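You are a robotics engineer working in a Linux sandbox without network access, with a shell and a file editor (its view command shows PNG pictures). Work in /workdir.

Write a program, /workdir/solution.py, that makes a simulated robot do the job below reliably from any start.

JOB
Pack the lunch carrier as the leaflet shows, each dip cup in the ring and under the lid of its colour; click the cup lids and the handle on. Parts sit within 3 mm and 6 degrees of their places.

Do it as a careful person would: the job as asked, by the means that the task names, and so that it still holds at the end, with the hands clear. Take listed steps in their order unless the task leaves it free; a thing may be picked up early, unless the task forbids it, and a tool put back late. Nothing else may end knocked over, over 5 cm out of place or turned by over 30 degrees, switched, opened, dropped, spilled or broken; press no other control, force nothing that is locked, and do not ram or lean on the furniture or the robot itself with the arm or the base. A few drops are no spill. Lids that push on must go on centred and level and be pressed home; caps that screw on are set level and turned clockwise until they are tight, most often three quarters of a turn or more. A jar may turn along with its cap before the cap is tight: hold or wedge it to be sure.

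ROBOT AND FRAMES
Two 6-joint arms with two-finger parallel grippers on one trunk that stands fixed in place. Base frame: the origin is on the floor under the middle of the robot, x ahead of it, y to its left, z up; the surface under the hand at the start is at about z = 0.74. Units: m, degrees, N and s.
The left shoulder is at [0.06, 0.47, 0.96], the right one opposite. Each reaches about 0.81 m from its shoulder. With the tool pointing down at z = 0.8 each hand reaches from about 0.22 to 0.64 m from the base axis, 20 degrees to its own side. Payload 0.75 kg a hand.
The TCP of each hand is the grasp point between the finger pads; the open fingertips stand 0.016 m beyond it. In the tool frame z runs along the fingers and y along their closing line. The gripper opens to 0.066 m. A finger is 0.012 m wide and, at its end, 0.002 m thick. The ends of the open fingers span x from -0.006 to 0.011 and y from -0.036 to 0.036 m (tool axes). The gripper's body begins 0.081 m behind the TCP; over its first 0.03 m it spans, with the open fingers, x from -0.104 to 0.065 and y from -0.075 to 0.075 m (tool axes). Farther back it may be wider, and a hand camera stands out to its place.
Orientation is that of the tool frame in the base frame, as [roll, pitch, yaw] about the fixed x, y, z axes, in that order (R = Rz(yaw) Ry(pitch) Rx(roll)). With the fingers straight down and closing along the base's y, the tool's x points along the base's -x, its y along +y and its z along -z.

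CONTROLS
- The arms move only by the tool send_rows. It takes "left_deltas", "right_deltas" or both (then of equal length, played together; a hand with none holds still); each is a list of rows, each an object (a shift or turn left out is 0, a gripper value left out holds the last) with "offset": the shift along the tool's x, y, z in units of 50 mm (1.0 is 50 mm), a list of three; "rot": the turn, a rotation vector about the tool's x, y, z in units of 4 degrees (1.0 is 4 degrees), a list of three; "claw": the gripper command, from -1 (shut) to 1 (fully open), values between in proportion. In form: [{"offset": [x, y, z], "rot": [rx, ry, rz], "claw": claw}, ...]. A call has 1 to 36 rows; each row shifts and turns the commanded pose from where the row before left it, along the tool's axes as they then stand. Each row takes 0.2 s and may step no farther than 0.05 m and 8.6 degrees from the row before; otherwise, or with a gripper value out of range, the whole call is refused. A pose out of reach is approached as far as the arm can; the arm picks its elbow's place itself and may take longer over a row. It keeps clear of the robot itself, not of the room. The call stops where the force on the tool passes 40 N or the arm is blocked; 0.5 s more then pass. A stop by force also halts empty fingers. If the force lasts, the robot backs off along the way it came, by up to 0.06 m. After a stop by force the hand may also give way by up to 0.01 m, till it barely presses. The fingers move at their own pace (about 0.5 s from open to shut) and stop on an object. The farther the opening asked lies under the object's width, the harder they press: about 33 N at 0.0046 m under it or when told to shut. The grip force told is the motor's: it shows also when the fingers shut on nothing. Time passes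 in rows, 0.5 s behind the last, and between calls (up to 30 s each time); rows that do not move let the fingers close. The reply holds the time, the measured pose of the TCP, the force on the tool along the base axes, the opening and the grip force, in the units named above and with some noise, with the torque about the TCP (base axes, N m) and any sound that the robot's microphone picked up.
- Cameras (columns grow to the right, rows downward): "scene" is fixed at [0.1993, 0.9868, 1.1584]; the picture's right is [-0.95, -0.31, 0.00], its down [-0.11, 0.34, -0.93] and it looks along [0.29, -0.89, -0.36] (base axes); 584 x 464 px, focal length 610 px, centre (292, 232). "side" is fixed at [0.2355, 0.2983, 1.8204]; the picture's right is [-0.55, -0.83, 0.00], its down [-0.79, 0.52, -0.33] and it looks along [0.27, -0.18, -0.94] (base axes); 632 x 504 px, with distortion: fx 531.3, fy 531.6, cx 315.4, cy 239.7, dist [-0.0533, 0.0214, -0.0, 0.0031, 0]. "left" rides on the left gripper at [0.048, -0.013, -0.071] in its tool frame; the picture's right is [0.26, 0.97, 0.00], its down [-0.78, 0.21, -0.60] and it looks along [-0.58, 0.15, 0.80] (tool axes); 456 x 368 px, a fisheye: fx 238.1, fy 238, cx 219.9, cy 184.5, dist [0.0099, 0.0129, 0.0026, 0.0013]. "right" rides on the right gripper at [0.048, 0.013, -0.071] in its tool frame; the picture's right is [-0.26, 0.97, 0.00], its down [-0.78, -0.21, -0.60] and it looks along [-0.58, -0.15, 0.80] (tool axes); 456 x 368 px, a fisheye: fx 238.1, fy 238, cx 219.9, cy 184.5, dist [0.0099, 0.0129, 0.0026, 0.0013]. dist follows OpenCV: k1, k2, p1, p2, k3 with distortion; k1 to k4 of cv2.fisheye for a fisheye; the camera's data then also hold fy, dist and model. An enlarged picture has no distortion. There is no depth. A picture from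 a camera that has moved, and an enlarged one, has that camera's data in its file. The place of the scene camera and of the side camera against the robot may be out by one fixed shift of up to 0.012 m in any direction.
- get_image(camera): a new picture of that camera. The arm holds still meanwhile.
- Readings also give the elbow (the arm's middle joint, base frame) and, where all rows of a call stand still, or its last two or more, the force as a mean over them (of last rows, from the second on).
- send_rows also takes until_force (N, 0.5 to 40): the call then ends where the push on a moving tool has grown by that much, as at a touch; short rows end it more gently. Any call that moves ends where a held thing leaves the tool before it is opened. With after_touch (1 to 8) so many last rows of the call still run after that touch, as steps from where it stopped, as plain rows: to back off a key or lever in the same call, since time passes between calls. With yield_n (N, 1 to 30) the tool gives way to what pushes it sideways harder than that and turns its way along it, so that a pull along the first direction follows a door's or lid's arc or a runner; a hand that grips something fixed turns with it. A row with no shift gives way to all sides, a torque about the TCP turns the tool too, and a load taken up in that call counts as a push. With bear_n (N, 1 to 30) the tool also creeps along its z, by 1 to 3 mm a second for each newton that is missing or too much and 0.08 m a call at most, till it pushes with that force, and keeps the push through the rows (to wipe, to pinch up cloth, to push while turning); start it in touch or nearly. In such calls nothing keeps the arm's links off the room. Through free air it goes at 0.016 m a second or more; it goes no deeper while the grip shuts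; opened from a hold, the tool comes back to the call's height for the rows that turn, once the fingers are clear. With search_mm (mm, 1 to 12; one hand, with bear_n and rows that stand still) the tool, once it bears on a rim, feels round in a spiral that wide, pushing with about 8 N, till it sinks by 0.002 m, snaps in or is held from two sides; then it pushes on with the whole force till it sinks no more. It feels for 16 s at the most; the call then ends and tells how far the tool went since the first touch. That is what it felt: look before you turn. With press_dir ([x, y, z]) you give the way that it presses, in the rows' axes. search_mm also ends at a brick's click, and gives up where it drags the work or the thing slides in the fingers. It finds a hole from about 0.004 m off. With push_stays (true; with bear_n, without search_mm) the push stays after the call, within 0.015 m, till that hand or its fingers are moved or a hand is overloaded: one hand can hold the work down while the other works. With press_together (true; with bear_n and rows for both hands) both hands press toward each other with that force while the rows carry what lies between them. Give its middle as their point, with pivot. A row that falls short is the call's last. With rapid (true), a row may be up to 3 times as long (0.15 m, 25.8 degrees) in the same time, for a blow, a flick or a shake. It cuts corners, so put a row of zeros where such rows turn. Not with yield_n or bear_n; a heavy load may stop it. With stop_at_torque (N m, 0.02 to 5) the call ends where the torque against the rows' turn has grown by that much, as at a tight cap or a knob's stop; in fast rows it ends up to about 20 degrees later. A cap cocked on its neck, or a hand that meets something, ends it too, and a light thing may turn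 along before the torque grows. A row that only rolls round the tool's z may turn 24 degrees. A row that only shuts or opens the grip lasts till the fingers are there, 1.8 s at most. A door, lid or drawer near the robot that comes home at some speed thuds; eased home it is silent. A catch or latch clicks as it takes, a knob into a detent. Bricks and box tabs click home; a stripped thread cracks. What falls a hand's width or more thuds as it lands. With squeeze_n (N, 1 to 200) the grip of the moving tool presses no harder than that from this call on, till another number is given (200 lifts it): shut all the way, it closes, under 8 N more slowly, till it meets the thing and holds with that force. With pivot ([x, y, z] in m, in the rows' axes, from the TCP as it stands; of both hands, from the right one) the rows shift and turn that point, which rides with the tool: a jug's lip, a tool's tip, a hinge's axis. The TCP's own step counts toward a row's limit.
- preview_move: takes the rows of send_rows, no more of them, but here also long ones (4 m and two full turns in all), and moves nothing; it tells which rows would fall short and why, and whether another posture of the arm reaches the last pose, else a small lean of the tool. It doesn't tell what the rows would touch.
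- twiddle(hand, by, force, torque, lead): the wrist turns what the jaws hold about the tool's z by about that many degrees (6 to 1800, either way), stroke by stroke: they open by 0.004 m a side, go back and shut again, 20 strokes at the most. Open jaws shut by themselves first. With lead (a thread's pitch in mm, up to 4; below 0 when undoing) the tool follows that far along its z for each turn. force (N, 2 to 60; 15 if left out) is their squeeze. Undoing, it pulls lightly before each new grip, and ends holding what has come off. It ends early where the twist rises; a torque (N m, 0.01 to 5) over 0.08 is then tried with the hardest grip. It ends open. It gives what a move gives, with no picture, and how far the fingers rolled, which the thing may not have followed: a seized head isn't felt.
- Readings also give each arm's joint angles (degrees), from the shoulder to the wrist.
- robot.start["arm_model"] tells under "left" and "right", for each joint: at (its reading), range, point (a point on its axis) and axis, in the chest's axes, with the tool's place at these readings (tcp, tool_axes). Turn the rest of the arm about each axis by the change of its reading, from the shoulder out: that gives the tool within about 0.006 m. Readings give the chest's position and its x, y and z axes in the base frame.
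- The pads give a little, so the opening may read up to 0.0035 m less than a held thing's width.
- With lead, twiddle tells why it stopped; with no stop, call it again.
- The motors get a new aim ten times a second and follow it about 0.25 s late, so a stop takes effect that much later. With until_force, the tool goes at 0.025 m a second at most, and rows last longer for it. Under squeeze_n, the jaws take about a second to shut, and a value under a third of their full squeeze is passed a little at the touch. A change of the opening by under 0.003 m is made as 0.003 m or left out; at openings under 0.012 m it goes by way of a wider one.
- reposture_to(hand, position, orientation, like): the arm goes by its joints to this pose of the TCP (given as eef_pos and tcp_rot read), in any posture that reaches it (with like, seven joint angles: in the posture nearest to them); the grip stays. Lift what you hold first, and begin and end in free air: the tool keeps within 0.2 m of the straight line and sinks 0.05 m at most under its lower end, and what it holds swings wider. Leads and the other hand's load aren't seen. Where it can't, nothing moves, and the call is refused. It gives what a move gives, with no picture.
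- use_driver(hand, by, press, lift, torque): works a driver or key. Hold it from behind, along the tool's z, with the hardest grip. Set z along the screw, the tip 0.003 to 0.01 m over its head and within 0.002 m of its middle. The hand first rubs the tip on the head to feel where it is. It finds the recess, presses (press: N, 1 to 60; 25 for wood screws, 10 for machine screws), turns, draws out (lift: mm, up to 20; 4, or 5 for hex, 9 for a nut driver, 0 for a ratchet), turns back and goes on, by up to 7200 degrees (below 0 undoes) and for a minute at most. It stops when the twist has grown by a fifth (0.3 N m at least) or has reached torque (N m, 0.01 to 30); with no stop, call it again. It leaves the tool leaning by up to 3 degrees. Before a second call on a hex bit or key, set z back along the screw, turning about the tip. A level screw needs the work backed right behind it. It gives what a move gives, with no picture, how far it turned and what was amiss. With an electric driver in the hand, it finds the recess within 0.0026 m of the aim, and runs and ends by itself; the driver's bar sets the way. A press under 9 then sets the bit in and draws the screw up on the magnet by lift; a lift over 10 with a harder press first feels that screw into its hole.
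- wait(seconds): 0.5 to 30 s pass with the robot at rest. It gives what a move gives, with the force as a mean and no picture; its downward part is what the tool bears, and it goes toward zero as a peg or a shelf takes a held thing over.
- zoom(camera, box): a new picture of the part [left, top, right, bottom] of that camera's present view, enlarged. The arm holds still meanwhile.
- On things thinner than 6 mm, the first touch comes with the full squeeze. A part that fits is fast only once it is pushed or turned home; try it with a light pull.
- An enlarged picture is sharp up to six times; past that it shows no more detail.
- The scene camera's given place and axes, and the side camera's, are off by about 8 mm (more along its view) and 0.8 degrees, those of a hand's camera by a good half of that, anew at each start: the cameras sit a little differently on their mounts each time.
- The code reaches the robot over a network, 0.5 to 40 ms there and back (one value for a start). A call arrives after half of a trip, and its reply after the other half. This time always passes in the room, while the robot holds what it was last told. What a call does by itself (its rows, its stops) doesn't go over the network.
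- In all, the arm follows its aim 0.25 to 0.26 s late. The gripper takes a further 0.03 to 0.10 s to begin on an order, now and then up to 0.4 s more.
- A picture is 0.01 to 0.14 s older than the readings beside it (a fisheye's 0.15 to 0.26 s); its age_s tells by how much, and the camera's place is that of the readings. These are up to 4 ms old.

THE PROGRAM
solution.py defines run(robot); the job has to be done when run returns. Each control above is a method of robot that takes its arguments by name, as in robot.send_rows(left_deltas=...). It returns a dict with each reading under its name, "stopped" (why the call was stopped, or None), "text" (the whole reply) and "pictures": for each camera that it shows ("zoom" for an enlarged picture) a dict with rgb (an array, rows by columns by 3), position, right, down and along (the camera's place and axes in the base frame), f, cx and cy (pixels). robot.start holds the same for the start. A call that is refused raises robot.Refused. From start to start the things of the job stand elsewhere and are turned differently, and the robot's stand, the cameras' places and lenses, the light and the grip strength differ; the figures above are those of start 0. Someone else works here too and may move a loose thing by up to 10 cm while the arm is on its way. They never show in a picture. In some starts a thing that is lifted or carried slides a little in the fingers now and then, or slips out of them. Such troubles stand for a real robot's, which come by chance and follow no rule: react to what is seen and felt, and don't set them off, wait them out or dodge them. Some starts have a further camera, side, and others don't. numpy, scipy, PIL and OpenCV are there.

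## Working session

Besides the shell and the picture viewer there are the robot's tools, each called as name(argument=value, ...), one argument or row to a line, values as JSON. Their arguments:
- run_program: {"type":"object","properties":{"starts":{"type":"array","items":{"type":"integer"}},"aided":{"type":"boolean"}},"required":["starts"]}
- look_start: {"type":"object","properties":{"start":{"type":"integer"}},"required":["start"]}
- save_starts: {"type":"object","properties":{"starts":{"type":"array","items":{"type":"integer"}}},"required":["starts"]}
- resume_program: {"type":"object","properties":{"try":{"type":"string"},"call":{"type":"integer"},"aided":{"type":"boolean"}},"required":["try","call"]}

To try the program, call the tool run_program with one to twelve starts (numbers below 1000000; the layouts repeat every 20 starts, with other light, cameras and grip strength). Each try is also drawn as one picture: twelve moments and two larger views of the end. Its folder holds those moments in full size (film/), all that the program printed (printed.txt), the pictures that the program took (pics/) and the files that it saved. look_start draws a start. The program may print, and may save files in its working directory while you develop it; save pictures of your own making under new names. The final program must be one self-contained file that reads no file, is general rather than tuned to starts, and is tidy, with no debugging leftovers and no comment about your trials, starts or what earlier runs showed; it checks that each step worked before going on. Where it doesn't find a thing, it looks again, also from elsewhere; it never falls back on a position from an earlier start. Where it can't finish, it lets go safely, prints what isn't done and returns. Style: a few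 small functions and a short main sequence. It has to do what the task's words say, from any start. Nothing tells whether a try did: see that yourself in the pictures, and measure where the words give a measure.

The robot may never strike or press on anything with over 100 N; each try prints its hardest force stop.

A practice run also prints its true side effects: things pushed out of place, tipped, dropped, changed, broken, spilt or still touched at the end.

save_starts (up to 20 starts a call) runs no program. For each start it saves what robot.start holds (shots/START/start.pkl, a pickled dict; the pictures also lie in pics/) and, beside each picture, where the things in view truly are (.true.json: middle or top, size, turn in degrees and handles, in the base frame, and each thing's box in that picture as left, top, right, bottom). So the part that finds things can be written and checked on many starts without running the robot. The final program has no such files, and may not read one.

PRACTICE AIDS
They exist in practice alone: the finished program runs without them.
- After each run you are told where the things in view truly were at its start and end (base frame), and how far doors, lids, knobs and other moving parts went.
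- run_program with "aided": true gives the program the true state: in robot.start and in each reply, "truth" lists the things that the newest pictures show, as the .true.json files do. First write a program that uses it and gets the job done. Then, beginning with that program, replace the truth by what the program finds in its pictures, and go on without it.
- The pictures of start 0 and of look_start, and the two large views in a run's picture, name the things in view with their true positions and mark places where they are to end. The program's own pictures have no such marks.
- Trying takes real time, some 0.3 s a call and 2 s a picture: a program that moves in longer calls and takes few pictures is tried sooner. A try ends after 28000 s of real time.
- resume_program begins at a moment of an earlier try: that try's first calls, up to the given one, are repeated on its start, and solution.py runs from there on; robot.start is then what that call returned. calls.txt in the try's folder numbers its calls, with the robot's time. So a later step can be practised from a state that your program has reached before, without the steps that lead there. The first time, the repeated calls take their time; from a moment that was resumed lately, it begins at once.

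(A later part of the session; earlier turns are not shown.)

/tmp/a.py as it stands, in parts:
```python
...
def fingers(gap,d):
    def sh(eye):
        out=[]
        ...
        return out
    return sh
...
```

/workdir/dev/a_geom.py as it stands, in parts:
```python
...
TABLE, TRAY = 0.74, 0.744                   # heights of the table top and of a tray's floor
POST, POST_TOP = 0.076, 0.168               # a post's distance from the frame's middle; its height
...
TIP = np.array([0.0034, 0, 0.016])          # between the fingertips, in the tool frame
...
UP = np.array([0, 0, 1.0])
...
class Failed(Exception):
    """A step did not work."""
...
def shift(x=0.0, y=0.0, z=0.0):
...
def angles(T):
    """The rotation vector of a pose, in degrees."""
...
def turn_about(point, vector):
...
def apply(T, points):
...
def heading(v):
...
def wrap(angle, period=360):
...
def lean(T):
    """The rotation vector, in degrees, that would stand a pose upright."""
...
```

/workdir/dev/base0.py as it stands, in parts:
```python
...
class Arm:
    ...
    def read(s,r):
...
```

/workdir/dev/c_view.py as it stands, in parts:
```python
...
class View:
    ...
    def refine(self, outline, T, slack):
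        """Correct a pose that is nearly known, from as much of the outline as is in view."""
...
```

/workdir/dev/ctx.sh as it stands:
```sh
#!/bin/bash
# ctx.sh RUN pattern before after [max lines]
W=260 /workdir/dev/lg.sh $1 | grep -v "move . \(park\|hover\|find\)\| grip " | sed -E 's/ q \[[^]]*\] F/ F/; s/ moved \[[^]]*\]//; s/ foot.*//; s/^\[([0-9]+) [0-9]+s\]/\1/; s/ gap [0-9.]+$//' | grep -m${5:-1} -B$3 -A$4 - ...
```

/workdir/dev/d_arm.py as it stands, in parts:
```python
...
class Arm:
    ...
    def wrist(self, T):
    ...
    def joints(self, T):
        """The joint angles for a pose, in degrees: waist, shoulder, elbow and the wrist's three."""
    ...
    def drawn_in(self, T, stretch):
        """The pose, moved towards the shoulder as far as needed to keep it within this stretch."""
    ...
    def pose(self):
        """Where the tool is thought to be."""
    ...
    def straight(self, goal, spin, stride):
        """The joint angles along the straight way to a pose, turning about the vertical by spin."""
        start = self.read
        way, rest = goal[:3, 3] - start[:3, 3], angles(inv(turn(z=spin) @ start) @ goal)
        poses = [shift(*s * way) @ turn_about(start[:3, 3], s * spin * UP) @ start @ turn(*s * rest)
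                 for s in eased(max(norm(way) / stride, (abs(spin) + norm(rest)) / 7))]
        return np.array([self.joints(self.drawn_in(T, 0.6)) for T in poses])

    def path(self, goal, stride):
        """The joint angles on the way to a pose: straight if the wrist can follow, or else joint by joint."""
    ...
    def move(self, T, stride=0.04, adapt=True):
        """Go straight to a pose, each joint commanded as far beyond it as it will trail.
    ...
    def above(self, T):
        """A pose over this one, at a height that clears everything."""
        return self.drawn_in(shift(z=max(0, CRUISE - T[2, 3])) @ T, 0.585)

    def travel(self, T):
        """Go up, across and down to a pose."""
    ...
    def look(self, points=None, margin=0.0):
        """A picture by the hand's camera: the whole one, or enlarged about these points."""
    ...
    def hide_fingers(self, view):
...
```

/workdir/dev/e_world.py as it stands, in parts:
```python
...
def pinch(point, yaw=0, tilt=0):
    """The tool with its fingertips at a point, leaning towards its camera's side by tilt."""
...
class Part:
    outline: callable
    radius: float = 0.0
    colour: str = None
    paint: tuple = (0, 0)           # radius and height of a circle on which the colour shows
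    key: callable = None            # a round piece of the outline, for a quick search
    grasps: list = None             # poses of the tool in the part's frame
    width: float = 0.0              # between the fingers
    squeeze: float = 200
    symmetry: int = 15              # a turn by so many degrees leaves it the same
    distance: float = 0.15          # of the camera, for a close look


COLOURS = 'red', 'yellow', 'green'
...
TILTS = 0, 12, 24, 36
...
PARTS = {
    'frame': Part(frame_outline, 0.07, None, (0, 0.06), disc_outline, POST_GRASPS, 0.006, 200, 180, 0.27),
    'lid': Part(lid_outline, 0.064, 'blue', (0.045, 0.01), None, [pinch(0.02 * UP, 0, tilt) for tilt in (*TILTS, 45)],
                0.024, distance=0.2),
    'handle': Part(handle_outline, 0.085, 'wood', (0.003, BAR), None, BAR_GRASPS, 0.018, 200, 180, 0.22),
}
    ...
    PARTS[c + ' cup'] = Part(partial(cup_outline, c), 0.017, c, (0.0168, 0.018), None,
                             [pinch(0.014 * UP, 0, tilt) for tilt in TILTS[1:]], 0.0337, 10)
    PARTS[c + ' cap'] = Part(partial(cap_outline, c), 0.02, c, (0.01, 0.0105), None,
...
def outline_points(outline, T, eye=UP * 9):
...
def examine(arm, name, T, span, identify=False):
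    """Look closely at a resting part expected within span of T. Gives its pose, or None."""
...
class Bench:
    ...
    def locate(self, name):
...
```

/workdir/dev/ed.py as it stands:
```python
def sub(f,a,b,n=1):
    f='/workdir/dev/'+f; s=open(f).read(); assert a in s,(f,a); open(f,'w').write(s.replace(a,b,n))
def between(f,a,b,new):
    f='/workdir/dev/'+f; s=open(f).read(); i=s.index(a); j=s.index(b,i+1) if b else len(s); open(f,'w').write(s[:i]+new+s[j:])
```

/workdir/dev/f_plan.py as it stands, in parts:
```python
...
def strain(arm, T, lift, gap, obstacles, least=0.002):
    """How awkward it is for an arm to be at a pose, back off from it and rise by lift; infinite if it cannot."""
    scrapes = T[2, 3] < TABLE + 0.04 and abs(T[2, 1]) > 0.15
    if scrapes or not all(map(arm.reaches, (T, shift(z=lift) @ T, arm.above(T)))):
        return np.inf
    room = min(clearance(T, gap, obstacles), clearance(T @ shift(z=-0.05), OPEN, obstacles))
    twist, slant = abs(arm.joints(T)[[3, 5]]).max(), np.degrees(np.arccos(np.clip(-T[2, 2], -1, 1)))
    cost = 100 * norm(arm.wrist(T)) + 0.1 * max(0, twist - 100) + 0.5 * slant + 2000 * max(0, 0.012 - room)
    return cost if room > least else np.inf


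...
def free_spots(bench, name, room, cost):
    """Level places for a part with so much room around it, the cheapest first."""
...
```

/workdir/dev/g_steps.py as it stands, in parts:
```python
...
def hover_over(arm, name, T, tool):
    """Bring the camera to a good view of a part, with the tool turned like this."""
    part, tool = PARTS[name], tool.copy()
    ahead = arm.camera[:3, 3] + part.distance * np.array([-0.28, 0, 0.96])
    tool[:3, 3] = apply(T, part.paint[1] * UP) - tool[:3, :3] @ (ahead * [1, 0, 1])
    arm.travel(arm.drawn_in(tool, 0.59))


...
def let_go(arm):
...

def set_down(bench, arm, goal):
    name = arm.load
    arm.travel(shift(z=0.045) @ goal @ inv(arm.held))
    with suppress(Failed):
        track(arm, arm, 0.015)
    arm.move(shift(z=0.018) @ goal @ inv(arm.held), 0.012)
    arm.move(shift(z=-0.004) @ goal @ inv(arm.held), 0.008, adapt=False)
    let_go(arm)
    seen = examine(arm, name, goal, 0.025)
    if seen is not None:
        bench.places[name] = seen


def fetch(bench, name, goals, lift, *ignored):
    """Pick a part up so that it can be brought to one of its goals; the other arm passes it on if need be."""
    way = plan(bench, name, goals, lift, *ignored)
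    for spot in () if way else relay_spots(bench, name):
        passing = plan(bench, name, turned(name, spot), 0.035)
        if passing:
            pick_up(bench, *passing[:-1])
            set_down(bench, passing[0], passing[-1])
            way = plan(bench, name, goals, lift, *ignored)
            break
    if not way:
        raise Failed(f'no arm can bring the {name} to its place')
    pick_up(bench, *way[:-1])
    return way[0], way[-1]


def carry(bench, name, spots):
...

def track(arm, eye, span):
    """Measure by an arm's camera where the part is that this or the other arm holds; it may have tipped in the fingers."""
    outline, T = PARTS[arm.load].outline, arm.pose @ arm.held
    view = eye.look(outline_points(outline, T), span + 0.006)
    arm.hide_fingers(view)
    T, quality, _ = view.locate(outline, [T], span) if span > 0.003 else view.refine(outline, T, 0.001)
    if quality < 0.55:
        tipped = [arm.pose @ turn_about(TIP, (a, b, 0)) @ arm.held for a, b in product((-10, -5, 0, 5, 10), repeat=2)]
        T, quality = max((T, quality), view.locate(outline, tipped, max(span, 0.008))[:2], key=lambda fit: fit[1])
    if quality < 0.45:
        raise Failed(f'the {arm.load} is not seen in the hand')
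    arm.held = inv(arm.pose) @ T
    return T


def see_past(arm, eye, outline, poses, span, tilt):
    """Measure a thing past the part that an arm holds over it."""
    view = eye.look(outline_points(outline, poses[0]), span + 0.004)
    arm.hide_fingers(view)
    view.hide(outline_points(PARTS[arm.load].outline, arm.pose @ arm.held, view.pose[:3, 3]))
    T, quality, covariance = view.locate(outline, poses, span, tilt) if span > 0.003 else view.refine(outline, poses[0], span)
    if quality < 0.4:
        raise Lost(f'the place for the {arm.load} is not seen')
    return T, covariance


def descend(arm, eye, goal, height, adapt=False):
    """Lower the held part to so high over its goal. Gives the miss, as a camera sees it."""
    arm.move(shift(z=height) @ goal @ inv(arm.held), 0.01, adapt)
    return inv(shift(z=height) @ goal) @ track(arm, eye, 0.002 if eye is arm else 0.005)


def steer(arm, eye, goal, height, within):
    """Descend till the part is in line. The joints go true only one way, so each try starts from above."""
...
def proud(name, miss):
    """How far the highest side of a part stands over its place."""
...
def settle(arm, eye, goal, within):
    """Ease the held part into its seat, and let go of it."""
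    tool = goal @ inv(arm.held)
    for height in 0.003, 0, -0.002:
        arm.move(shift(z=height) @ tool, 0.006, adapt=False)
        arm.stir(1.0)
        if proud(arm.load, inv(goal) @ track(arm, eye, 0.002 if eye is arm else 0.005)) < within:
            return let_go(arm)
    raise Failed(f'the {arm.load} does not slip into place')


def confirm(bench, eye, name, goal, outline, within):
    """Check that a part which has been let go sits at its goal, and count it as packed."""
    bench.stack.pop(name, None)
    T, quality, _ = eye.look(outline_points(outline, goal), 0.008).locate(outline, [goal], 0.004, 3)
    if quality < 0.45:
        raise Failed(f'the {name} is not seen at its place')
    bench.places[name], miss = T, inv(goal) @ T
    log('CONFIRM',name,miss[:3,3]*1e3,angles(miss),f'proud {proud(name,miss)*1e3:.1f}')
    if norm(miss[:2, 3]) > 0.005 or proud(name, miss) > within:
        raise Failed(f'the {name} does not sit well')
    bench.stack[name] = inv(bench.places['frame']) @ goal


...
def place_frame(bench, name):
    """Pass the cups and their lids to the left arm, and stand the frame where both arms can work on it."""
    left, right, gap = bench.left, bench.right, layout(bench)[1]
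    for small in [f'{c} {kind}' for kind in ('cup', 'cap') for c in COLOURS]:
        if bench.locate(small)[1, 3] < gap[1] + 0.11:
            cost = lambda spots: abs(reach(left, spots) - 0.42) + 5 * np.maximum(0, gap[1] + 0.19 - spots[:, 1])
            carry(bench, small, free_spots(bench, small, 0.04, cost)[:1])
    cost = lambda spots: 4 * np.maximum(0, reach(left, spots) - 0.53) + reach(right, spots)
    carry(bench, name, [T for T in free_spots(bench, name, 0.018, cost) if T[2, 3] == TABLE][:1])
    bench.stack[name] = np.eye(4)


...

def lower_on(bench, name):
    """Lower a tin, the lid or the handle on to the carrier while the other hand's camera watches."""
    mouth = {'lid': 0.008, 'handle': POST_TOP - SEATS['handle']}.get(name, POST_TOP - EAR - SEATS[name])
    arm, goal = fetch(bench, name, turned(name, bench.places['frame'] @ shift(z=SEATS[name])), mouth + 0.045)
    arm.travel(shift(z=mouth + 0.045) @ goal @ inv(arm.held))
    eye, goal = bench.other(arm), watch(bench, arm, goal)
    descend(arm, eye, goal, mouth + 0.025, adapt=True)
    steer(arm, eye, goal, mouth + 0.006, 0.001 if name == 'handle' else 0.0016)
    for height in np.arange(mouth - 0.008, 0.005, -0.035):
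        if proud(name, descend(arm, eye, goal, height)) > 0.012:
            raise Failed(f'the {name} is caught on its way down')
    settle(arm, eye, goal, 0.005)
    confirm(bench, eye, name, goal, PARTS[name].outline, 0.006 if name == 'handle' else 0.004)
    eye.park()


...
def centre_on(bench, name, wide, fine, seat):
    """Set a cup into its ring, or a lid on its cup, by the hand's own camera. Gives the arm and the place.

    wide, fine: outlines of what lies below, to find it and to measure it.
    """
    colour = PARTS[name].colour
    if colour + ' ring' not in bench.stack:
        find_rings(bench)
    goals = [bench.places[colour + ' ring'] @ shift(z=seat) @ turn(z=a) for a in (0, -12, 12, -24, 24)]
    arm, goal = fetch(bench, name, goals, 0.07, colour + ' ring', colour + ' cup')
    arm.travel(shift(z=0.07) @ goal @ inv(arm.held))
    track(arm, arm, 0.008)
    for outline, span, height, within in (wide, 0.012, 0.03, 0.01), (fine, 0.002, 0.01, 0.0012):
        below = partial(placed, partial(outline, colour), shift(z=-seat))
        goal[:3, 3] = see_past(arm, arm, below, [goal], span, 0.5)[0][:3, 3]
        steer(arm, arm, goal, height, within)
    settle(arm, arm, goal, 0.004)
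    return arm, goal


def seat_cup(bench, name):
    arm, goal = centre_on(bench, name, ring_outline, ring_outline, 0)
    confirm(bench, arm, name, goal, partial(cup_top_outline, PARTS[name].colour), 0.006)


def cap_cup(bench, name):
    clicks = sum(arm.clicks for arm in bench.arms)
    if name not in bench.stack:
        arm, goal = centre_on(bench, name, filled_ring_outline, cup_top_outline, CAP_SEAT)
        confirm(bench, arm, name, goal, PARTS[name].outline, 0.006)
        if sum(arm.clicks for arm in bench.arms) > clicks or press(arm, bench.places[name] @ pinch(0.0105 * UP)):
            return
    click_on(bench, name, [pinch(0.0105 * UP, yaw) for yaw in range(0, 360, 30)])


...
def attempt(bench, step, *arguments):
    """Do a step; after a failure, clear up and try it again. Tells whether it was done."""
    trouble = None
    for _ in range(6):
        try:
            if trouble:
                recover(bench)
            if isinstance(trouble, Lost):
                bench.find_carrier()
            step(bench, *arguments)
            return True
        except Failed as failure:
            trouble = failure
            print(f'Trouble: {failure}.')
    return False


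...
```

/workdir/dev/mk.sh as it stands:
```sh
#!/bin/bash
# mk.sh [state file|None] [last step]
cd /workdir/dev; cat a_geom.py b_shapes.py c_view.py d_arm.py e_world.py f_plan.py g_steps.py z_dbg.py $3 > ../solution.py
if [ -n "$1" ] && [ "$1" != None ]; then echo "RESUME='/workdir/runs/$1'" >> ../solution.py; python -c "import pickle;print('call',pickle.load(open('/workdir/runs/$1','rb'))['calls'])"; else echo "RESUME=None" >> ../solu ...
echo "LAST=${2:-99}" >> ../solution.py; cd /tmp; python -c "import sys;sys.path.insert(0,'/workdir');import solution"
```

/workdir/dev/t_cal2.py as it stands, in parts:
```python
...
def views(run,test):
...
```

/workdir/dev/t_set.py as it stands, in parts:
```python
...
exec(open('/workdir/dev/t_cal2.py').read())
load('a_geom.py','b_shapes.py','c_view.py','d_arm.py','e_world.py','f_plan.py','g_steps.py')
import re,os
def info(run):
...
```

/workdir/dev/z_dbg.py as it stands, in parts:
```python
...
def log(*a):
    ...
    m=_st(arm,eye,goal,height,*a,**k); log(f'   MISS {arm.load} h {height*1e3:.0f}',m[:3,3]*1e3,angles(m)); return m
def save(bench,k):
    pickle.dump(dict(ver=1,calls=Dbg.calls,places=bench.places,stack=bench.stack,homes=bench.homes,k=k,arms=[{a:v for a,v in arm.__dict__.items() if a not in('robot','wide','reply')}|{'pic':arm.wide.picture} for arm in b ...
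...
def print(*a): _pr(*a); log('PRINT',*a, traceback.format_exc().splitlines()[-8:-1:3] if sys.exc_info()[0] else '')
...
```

```bash
cd /workdir/dev; cat > t_fr.py <<'E'
exec(open('/workdir/dev/t_set.py').read().split('for d in')[0])
for d in sorted(glob.glob('/workdir/runs/03[45]_*')):
    run=os.path.basename(d); I=info(run); last=-1
    for v,f in views(run,lambda f:f['who']=='track' and f['name']=='frame'):
        if f['call']==last: continue
        last=f['call']; out=[]; T0=f['T0']
        tip=max((apply(T0,(s*POST,0,.128)) for s in (1,-1)),key=lambda p:-norm(p-v.pose[:3,3]))
        for rng,cs in ((-10,-5,0,5,10),(0,)),((-10,-5,0,5,10),(-5,0,5)),((-14,-7,0,7,14),(-20,-12,-5,5,12,20)):
            t=time.time(); P=[turn_about(tip,(a,b,0))@turn_about(tip,(0,0,c))@T0 for a in rng for b in rng for c in cs]
            T,q,_=v.locate(frame_outline,P,.012)
            out.append(f"{q:.2f} {apply(T,.084*UP)*1e3-I[f['n']][1]} yaw{wrap(heading(T[:,0])-I[f['n']][2],180):.0f} tilt{norm(lean(T))-I[f['n']][3]:.0f} {time.time()-t:.1f}s")
        print(run[4:],*out,sep=' | ')
E
OMP_NUM_THREADS=1 python t_fr.py
```

```text
start0 | 0.76 [0.4 4.2 0.5] yaw1 tilt0 0.4s | 0.76 [0.4 4.2 0.5] yaw1 tilt0 1.0s | 0.76 [0.4 4.2 0.5] yaw1 tilt0 2.9s
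start2 | 0.73 [ -5.7 -11.2  -2.1] yaw-0 tilt1 0.5s | 0.74 [ -5.7 -11.2  -2.1] yaw-0 tilt1 1.3s | 0.62 [-10.1 -12.3  -5.3] yaw-0 tilt-2 3.4s
start4 | 0.40 [-10.4 -13.7   2.5] yaw2 tilt-7 0.3s | 0.49 [-8.3 -8.   1.2] yaw1 tilt-4 0.8s | 0.77 [-3.3 -3.9  1.1] yaw-1 tilt0 1.5s
start5 | 0.67 [  5.8 -10.5   1.9] yaw-1 tilt3 0.3s | 0.67 [  5.9 -10.5   1.9] yaw-1 tilt3 1.0s | 0.79 [  0.8 -10.6   0.8] yaw-0 tilt1 2.0s
start6 | 0.62 [ 2.3 -4.   7.3] yaw-1 tilt3 0.4s | 0.70 [-5.9 -4.6  4.4] yaw0 tilt-0 1.0s | 0.79 [-3.4 -4.6  5.3] yaw0 tilt1 1.8s
start1 | 0.58 [9.5 5.5 2. ] yaw-0 tilt3 0.4s | 0.62 [-0.6  6.4 -0.6] yaw0 tilt-0 1.2s | 0.70 [2.7 5.7 0.9] yaw0 tilt1 2.3s
start10 | 0.73 [2.4 2.7 0. ] yaw0 tilt-0 0.3s | 0.73 [2.4 2.7 0. ] yaw0 tilt-0 0.8s | 0.66 [ 0.1  3.4 -1.6] yaw0 tilt-2 1.2s
start11 | 0.41 [1.9 9.8 4.2] yaw-8 tilt-1 0.5s | 0.42 [ 6.7 -3.6  9.3] yaw-2 tilt2 1.1s | 0.47 [-2.8  3.8  0.2] yaw-5 tilt2 2.4s
start12 | 0.54 [2.  7.2 1.9] yaw1 tilt1 0.5s | 0.65 [5.7 8.3 1.8] yaw-0 tilt0 1.5s | 0.54 [2.1 7.1 2. ] yaw1 tilt1 2.3s
start12 | 0.65 [5.6 7.6 2.3] yaw-0 tilt0 0.4s | 0.66 [5.1 8.3 1.1] yaw-0 tilt-0 1.2s | 0.52 [1.8 7.  0.9] yaw1 tilt0 2.1s
start12 | 0.67 [5.5 9.1 0.7] yaw-0 tilt-1 0.5s | 0.67 [5.5 9.1 0.7] yaw-0 tilt-1 1.5s | 0.67 [5.5 9.1 0.6] yaw-0 tilt-1 2.3s
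start12 | 0.59 [-0.4 11.5 -2.8] yaw0 tilt-2 0.5s | 0.70 [ 4.5 11.4  0.1] yaw-0 tilt-1 1.2s | 0.59 [-0.4 11.5 -2.8] yaw0 tilt-2 2.0s
start13 | 0.61 [8.6 5.2 2.3] yaw-1 tilt3 0.4s | 0.68 [-1.4  5.3 -0.3] yaw0 tilt-1 1.0s | 0.74 [1.8 5.1 0.7] yaw0 tilt-0 1.9s
start7 | 0.60 [ 5.1 -7.2  4. ] yaw-2 tilt4 0.4s | 0.74 [-2.9 -7.7  0.9] yaw-0 tilt0 1.0s | 0.77 [-2.9 -7.7  0.9] yaw-0 tilt0 2.0s
start8 | 0.26 [  9.7 -39.3  13.4] yaw-31 tilt-14 0.4s | 0.26 [  9.7 -39.4  13.4] yaw-31 tilt-14 1.3s | 0.34 [ -1.5 -77.6  28.2] yaw-50 tilt-3 2.8s
start9 | 0.63 [7.8 5.1 1.5] yaw-1 tilt2 0.3s | 0.70 [-1.8  4.5 -0.9] yaw0 tilt-1 1.1s | 0.80 [ 1.2  4.6 -0.2] yaw-0 tilt-0 2.4s
```

```bash
cd /workdir/dev; cat > /tmp/ed1.py <<'E'
import sys; sys.path.insert(0,'/workdir/dev')
from ed import *
# seated outline
sub('e_world.py',"""    distance: float = 0.15          # of the camera, for a close look
""","""    distance: float = 0.15          # of the camera, for a close look
    top: callable = None            # what shows of it in its place, if not all
""")
sub('e_world.py',"[pinch(0.014 * UP, 0, tilt) for tilt in TILTS[1:]], 0.0337, 10)","[pinch(0.014 * UP, 0, tilt) for tilt in TILTS[1:]], 0.0337, 10, top=partial(cup_top_outline, c))")
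between('g_steps.py','def set_down','def fetch','''def set_down(bench, arm, goal):
    """Stand the held part at a place. It may hang askew, and then comes to stand where its foot is."""
    name, tool = arm.load, goal @ inv(arm.held)
    arm.travel(shift(z=0.045) @ tool)
    with suppress(Failed):
        tool = shift(*(goal - track(arm, arm, 0.015))[:2, 3]) @ tool
    arm.move(shift(z=0.018) @ tool, 0.012)
    arm.move(shift(z=-0.004) @ tool, 0.008, adapt=False)
    let_go(arm)
    seen = examine(arm, name, goal, 0.025)
    if seen is not None:
        bench.places[name] = seen


''')
between('g_steps.py','def track','def see_past','''def track(arm, eye, span=None, outline=None):
    """Measure by this or the other arm's camera where the held part is; it may have tipped in the fingers."""
    outline, T = outline or PARTS[arm.load].outline, arm.pose @ arm.held
    span = span or (0.002 if eye is arm else 0.005)
    view = eye.look(outline_points(outline, T), span + 0.006)
    arm.hide_fingers(view)
    T, quality, _ = view.locate(outline, [T], span) if span > 0.003 else view.refine(outline, T, 0.001)
    if quality < 0.55:
        tipped = [arm.pose @ turn_about(TIP, a) @ arm.held for a in product(range(-10, 11, 5), range(-10, 11, 5), (-5, 0, 5))]
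        other, better, _ = view.locate(outline, tipped, max(span, 0.008))
        if better > max(quality + 0.05, 0.5):
            T, quality = other, better
    if quality < 0.45:
        raise Failed(f'the {arm.load} is not seen in the hand')
    arm.held = inv(arm.pose) @ T
    return T


''')
sub('g_steps.py',"@ track(arm, eye, 0.002 if eye is arm else 0.005)\n\n\ndef steer","@ track(arm, eye)\n\n\ndef steer")
sub('g_steps.py',"inv(goal) @ track(arm, eye, 0.002 if eye is arm else 0.005)) < within","inv(goal) @ track(arm, eye, outline=PARTS[arm.load].top)) < within")
sub('g_steps.py',"def confirm(bench, eye, name, goal, outline, within):","def confirm(bench, eye, name, goal, within):")
sub('g_steps.py',"""    bench.stack.pop(name, None)
    T, quality""","""    outline = PARTS[name].top or PARTS[name].outline
    T, quality""")
sub('g_steps.py',"""    log('CONFIRM',name,miss[:3,3]*1e3,angles(miss),f'proud {proud(name,miss)*1e3:.1f}')
    if norm(miss[:2, 3]) > 0.005 or""","""    if norm(miss[:2, 3]) > 0.008 or""")
sub('g_steps.py',"confirm(bench, eye, name, goal, PARTS[name].outline, 0.006 if","confirm(bench, eye, name, goal, 0.006 if")
sub('g_steps.py',"confirm(bench, arm, name, goal, partial(cup_top_outline, PARTS[name].colour), 0.006)","confirm(bench, arm, name, goal, 0.006)")
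sub('g_steps.py',"confirm(bench, arm, name, goal, PARTS[name].outline, 0.006)","confirm(bench, arm, name, goal, 0.006)")
sub('g_steps.py',"(wide, 0.012, 0.03, 0.01), (fine","(wide, 0.012, 0.028 + seat, 0.01), (fine")
sub('g_steps.py',"""    carry(bench, name, [T for T in free_spots(bench, name, 0.018, cost) if T[2, 3] == TABLE][:1])
    bench.stack[name] = np.eye(4)
""","""    goal = next(T for T in free_spots(bench, name, 0.03, cost) if T[2, 3] == TABLE)
    for _ in range(3):
        miss = inv(goal) @ bench.locate(name)
        if norm(miss[:2, 3]) < 0.028 and abs(wrap(heading(miss[:, 0]), 180)) < 12:
            bench.stack[name] = np.eye(4)
            return
        carry(bench, name, [goal])
    raise Failed('the frame does not come to stand between the arms')
""")
sub('g_steps.py',"for _ in range(6):\n        try:","for _ in range(8):\n        try:")
# stretch
sub('f_plan.py',"""    cost = 100 * norm(arm.wrist(T)) + 0.1""","""    stretch = norm(arm.wrist(shift(z=lift) @ T))
    cost = 100 * stretch + 1000 * max(0, stretch - 0.57) + 0.1""")
sub('d_arm.py',"self.joints(self.drawn_in(T, 0.6))","self.joints(self.drawn_in(T, 0.597))")
sub('d_arm.py',"@ T, 0.585)","@ T, 0.575)")
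sub('g_steps.py',"arm.drawn_in(tool, 0.59)","arm.drawn_in(tool, 0.58)")
sub('z_dbg.py',"def save(bench,k):","""_cf=confirm
def confirm(bench,eye,name,goal,within):
    try: _cf(bench,eye,name,goal,within)
    finally:
        if name in bench.places: miss=inv(goal)@bench.places[name]; log('CONFIRM',name,miss[:3,3]*1e3,angles(miss),f'proud {proud(name,miss)*1e3:.1f}')
def save(bench,k):""")
E
python /tmp/ed1.py; ./ctx.sh 035_start12 "STOPPED" 5 1 3 | cut -c1-130; grep -n "stack.pop" g_steps.py
```

```text
145 move l pick_up to [509.3 99.1 936.8] miss [-2. 1.2 -8.] 1.3deg F [22.3 -14.2 2.4]
147 fit#43 pick_up<fetch frame q 0.76 [581.7 65.5 743.2] yaw 160.7 lean [0. 0.1] | true [576. 58. 824.] yaw -19.0 tilt 0
148 move l pick_up to [508.2 98.9 926.6] miss [-0.3 0.8 -4.6] 0.9deg F [22.9 -16.4 2.6]
149 move l pick_up to [509.8 90.7 887.5] miss [-0. -0.9 -1.] 0.5deg F [3.9 -3.2 4.7]
151 move l pick_up to [510. 90. 924.1] miss [-0.3 0.1 -8.3] 1.2deg F [-18.6 12.7 -8.5]
152 STOPPED stopped in row 3 (left hand): the force on the tool passed its limit at 40 N (the readings are from after the stop); t
152 move l set_down to [481.8 111.5 1020.] miss [16.2 -11.7 -104.3] 4.3deg F [-6.7 4.7 -5.]
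--
170 move l pick_up to [507. 97.9 936.5] miss [0.6 1.1 0.] 0.2deg F [21.1 -14.5 3.9]
172 fit#47 pick_up<fetch frame q 0.75 [581.3 68.8 743.1] yaw 164.1 lean [0. 0.1] | true [576. 61. 824.] yaw -16.0 tilt 0
173 move l pick_up to [506. 97.7 926.5] miss [0.7 0.8 2.6] 0.2deg F [18.3 -13.5 4.2]
174 move l pick_up to [508.1 89.7 887.4] miss [-0.5 -0. -1.6] 0.3deg F [2.8 -2. 4.8]
176 move l pick_up to [508.1 89.8 925.4] miss [-1.4 0.2 -10.8] 1.7deg F [-2.9 2.4 -11.1]
177 STOPPED stopped in row 5 (left hand): the force on the tool passed its limit at 40 N (the readings are from after the stop); t
177 move l set_down to [481.4 109.7 1020.] miss [7.9 -6.2 -93.7] 5.9deg F [7. -5.1 1.6]
--
179 ANCHOR
180 move l recover to [489.7 103.3 1020.] miss [-16. 13.3 -8.1] 0.9deg F [5. -2.7 -8.6]
181 move l set_down to [486.3 107.4 1020.] miss [-0.6 0.7 -8.8] 1.1deg F [27.1 -19.3 4.3]
182 move l set_down to [508.9 89.9 930.8] miss [0.1 -1. -0.4] 0.4deg F [-1.5 1.5 -0.6]
183 fit#48 track<set_down frame q 0.66 [572.9 81.4 780.] yaw 158.6 lean [-7.8 -2.5] | true [572. 61. 861.] yaw -21.0 tilt 9
184 STOPPED stopped in row 4 (left hand): the force on the tool passed its limit at 40 N (the readings are from after the stop); t
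184 move l set_down to [509.6 89.8 906.6] miss [-3. 1.4 -6.7] 6.5deg F [-17.9 13.7 -4.]
```

```bash
cd /workdir/dev; cat > /tmp/ed2.py <<'E'
import sys; sys.path.insert(0,'/workdir/dev')
from ed import *
sub('g_steps.py','''while the other hand's camera watches."""
    mouth''','''while the other hand's camera watches."""
    if name in bench.stack:
        return
    mouth''')
sub('g_steps.py','''    if name not in bench.stack:
        lower_on(bench, name)
''','''    lower_on(bench, name)
''')
E
python /tmp/ed2.py; export OMP_NUM_THREADS=1; (python t_plan.py 0 1 2 3 4 5 6 7 8 9 > /tmp/p1.txt 2>&1 &  python t_plan.py 10 11 12 13 14 15 16 17 18 19 > /tmp/p2.txt 2>&1; wait); cat /tmp/p1.txt /tmp/p2.txt | awk '/^[0-9]/{printf "%s %s %s\n",$1,$(NF-1),$NF; n=0; next} {n++; if(n==1||n==4||/!!/) print}' | cut -c1-170
```

```text
0 gcap:L24(21)->0.53,0.55(9) ffra:L0(108)->0.40,0.13(81)
    btin:L0(26)0(17)w56 rtin:L0(49)0(17)w56 ytin:L24(19)24(19)w57
    llid:R45(28)45(19)w57 hhan:R45(47)45(18)w56 40s
1 gcap:L24(17)->0.43,0.50(9) ffra:L0(115)->0.31,0.08(45)
    btin:L0(26)0(17)w56 rtin:L0(49)0(17)w56 ytin:R0(16)0(29)w56
    llid:R24(59)24(20)w42 hhan:R0(34)90(11)w126 54s
2 gcap:L24(12)->0.64,0.34(13) ffra:L0(113)->0.40,0.12(81)
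    btin:L0(43)0(17)w56 rtin:L0(68)0(17)w56 ytin:L36(11)36(11)w38
    llid:R45(30)45(18)w57 hhan:R45(44)45(17)w56 41s
3 gcap:L24(26)->0.43,0.50(9) ffra:L0(85)->0.31,0.07(45)
    btin:L0(26)0(17)w56 rtin:L0(49)0(17)w56 ytin:R0(23)0(29)w56
    llid:R24(48)24(20)w42 hhan:R30(52)30(19)w48 52s
4 gcap:L0(21)->0.48,0.36(12) ffra:L0(85)->0.35,0.07(45)
    btin:L0(24)0(17)w56 rtin:L0(56)0(17)w56 ytin:R24(31)24(23)w59
    llid:R24(47)24(20)w42 hhan:R45(43)45(18)w56 41s
5 gcap:L24(10)->0.53,0.50(9) ffra:L0(130)->0.40,0.07(77)
    btin:L0(26)0(17)w56 rtin:L0(49)0(17)w56 ytin:R24(31)24(19)w43
    llid:R36(35)36(19)w57 hhan:R45(44)45(18)w56 33s
6 gcap:L24(17)->0.43,0.40(9) ffra:L0(115)->0.31,0.01(45)
    btin:L0(26)0(17)w56 rtin:L0(49)0(17)w56 ytin:R0(24)0(29)w56
    llid:R12(52)12(22)w44 hhan:R15(55)15(23)w48 53s
7 gcap:L24(34)->0.48,0.50(9) ffra:L0(115)->0.35,0.07(45)
    btin:L0(26)0(17)w56 rtin:L0(49)0(17)w56 ytin:R24(31)24(23)w59
    llid:R24(66)24(20)w42 hhan:R0(11)90(11)w126 41s
8 gcap:L0(12)->0.43,0.38(13) ffra:L0(87)->0.31,0.12(35)
    btin:L0(26)0(17)w56 rtin:L0(46)0(17)w56 ytin:L12(11)12(25)w56
    llid:R36(43)36(19)w57 hhan:R45(44)45(18)w56 42s
9 gcap:L0(16)->0.50,0.35(16) ffra:L0(121)->0.35,0.12(45)
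    btin:L0(26)0(17)w56 rtin:L0(49)0(17)w56 ytin:L24(22)24(20)w46
    llid:R36(35)36(19)w57 hhan:R45(44)45(18)w56 42s
10 gcap:L24(15)->0.48,0.60(9) ffra:L0(115)->0.35,0.17(45)
    btin:L0(26)0(17)w56 rtin:L0(49)0(17)w56 ytin:L0(16)0(29)w57
    llid:L45(14)45(18)w57 hhan:R0(52)->0.40,-0.03(53) hhan:L15(25)15(23)w48 60s
11 gcap:L24(17)->0.43,0.60(9) ffra:L0(113)->0.31,0.17(45)
    btin:L0(26)0(17)w56 rtin:L0(49)0(17)w56 ytin:L0(16)0(29)w57
    llid:L36(26)36(18)w53 hhan:R45(44)45(17)w56 46s
12 gcap:L0(42)->0.46,0.25(17) ffra:L24(108)->0.40,0.07(61)
    btin:L0(26)0(17)w56 rtin:L0(66)0(17)w56 ytin:R24(33)24(23)w59
    llid:R36(31)36(19)w57 hhan:R45(44)45(18)w56 40s
13 gcap:L24(12)->0.48,0.55(9) ffra:L0(113)->0.35,0.12(45)
    btin:L0(26)0(17)w56 rtin:L0(49)0(17)w56 ytin:L24(22)24(20)w46
    llid:R36(50)36(19)w57 hhan:R0(46)90(11)w126 41s
14 gcap:L0(20)->0.44,0.43(8) ffra:L0(115)->0.34,0.12(45)
    btin:L0(24)0(17)w56 rtin:L0(57)0(17)w56 ytin:L24(30)24(20)w46
    llid:R36(35)36(19)w57 hhan:R0(66)90(11)w126 52s
15 gcap:L24(5)->0.43,0.50(9) ffra:L0(82)->0.31,0.07(45)
    btin:L0(26)0(17)w56 rtin:L0(49)0(17)w56 ytin:R0(16)0(29)w56
    llid:R24(66)24(20)w42 hhan:R0(34)90(11)w126 41s
16 gcap:L0(12)->0.40,0.34(9) ffra:L0(110)->0.40,0.07(81)
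    btin:L0(26)0(17)w56 rtin:L0(66)0(17)w56 ytin:R24(33)24(23)w59
    llid:R36(35)36(19)w57 hhan:R45(44)45(18)w56 34s
17 gcap:L0(16)->0.51,0.30(14) ffra:L0(76)->0.31,0.07(35)
    btin:L0(26)0(17)w56 rtin:L0(76)0(17)w56 ytin:R0(16)0(29)w56
    llid:R24(46)24(20)w42 hhan:R30(52)30(19)w48 49s
18 gcap:L24(13)->0.43,0.45(9) ffra:L0(103)->0.31,0.02(35)
    btin:L0(26)0(17)w56 rtin:L0(49)0(17)w56 ytin:R0(30)0(29)w57
    llid:R12(54)12(22)w44 hhan:R15(36)15(23)w48 44s
19 gcap:L24(17)->0.43,0.60(9) ffra:L0(113)->0.31,0.17(45)
    btin:L0(26)0(17)w56 rtin:L0(49)0(17)w56 ytin:L0(16)0(29)w57
    llid:L36(26)36(18)w53 hhan:R0(73)90(12)w126 44s
```

```bash
cd /workdir/dev; sed -i 's/norm(miss\[:2, 3\]) < 0.028 and/norm(miss[:2, 3]) < 0.02 and/' g_steps.py; ./mk.sh
```

```text
(no output)
```

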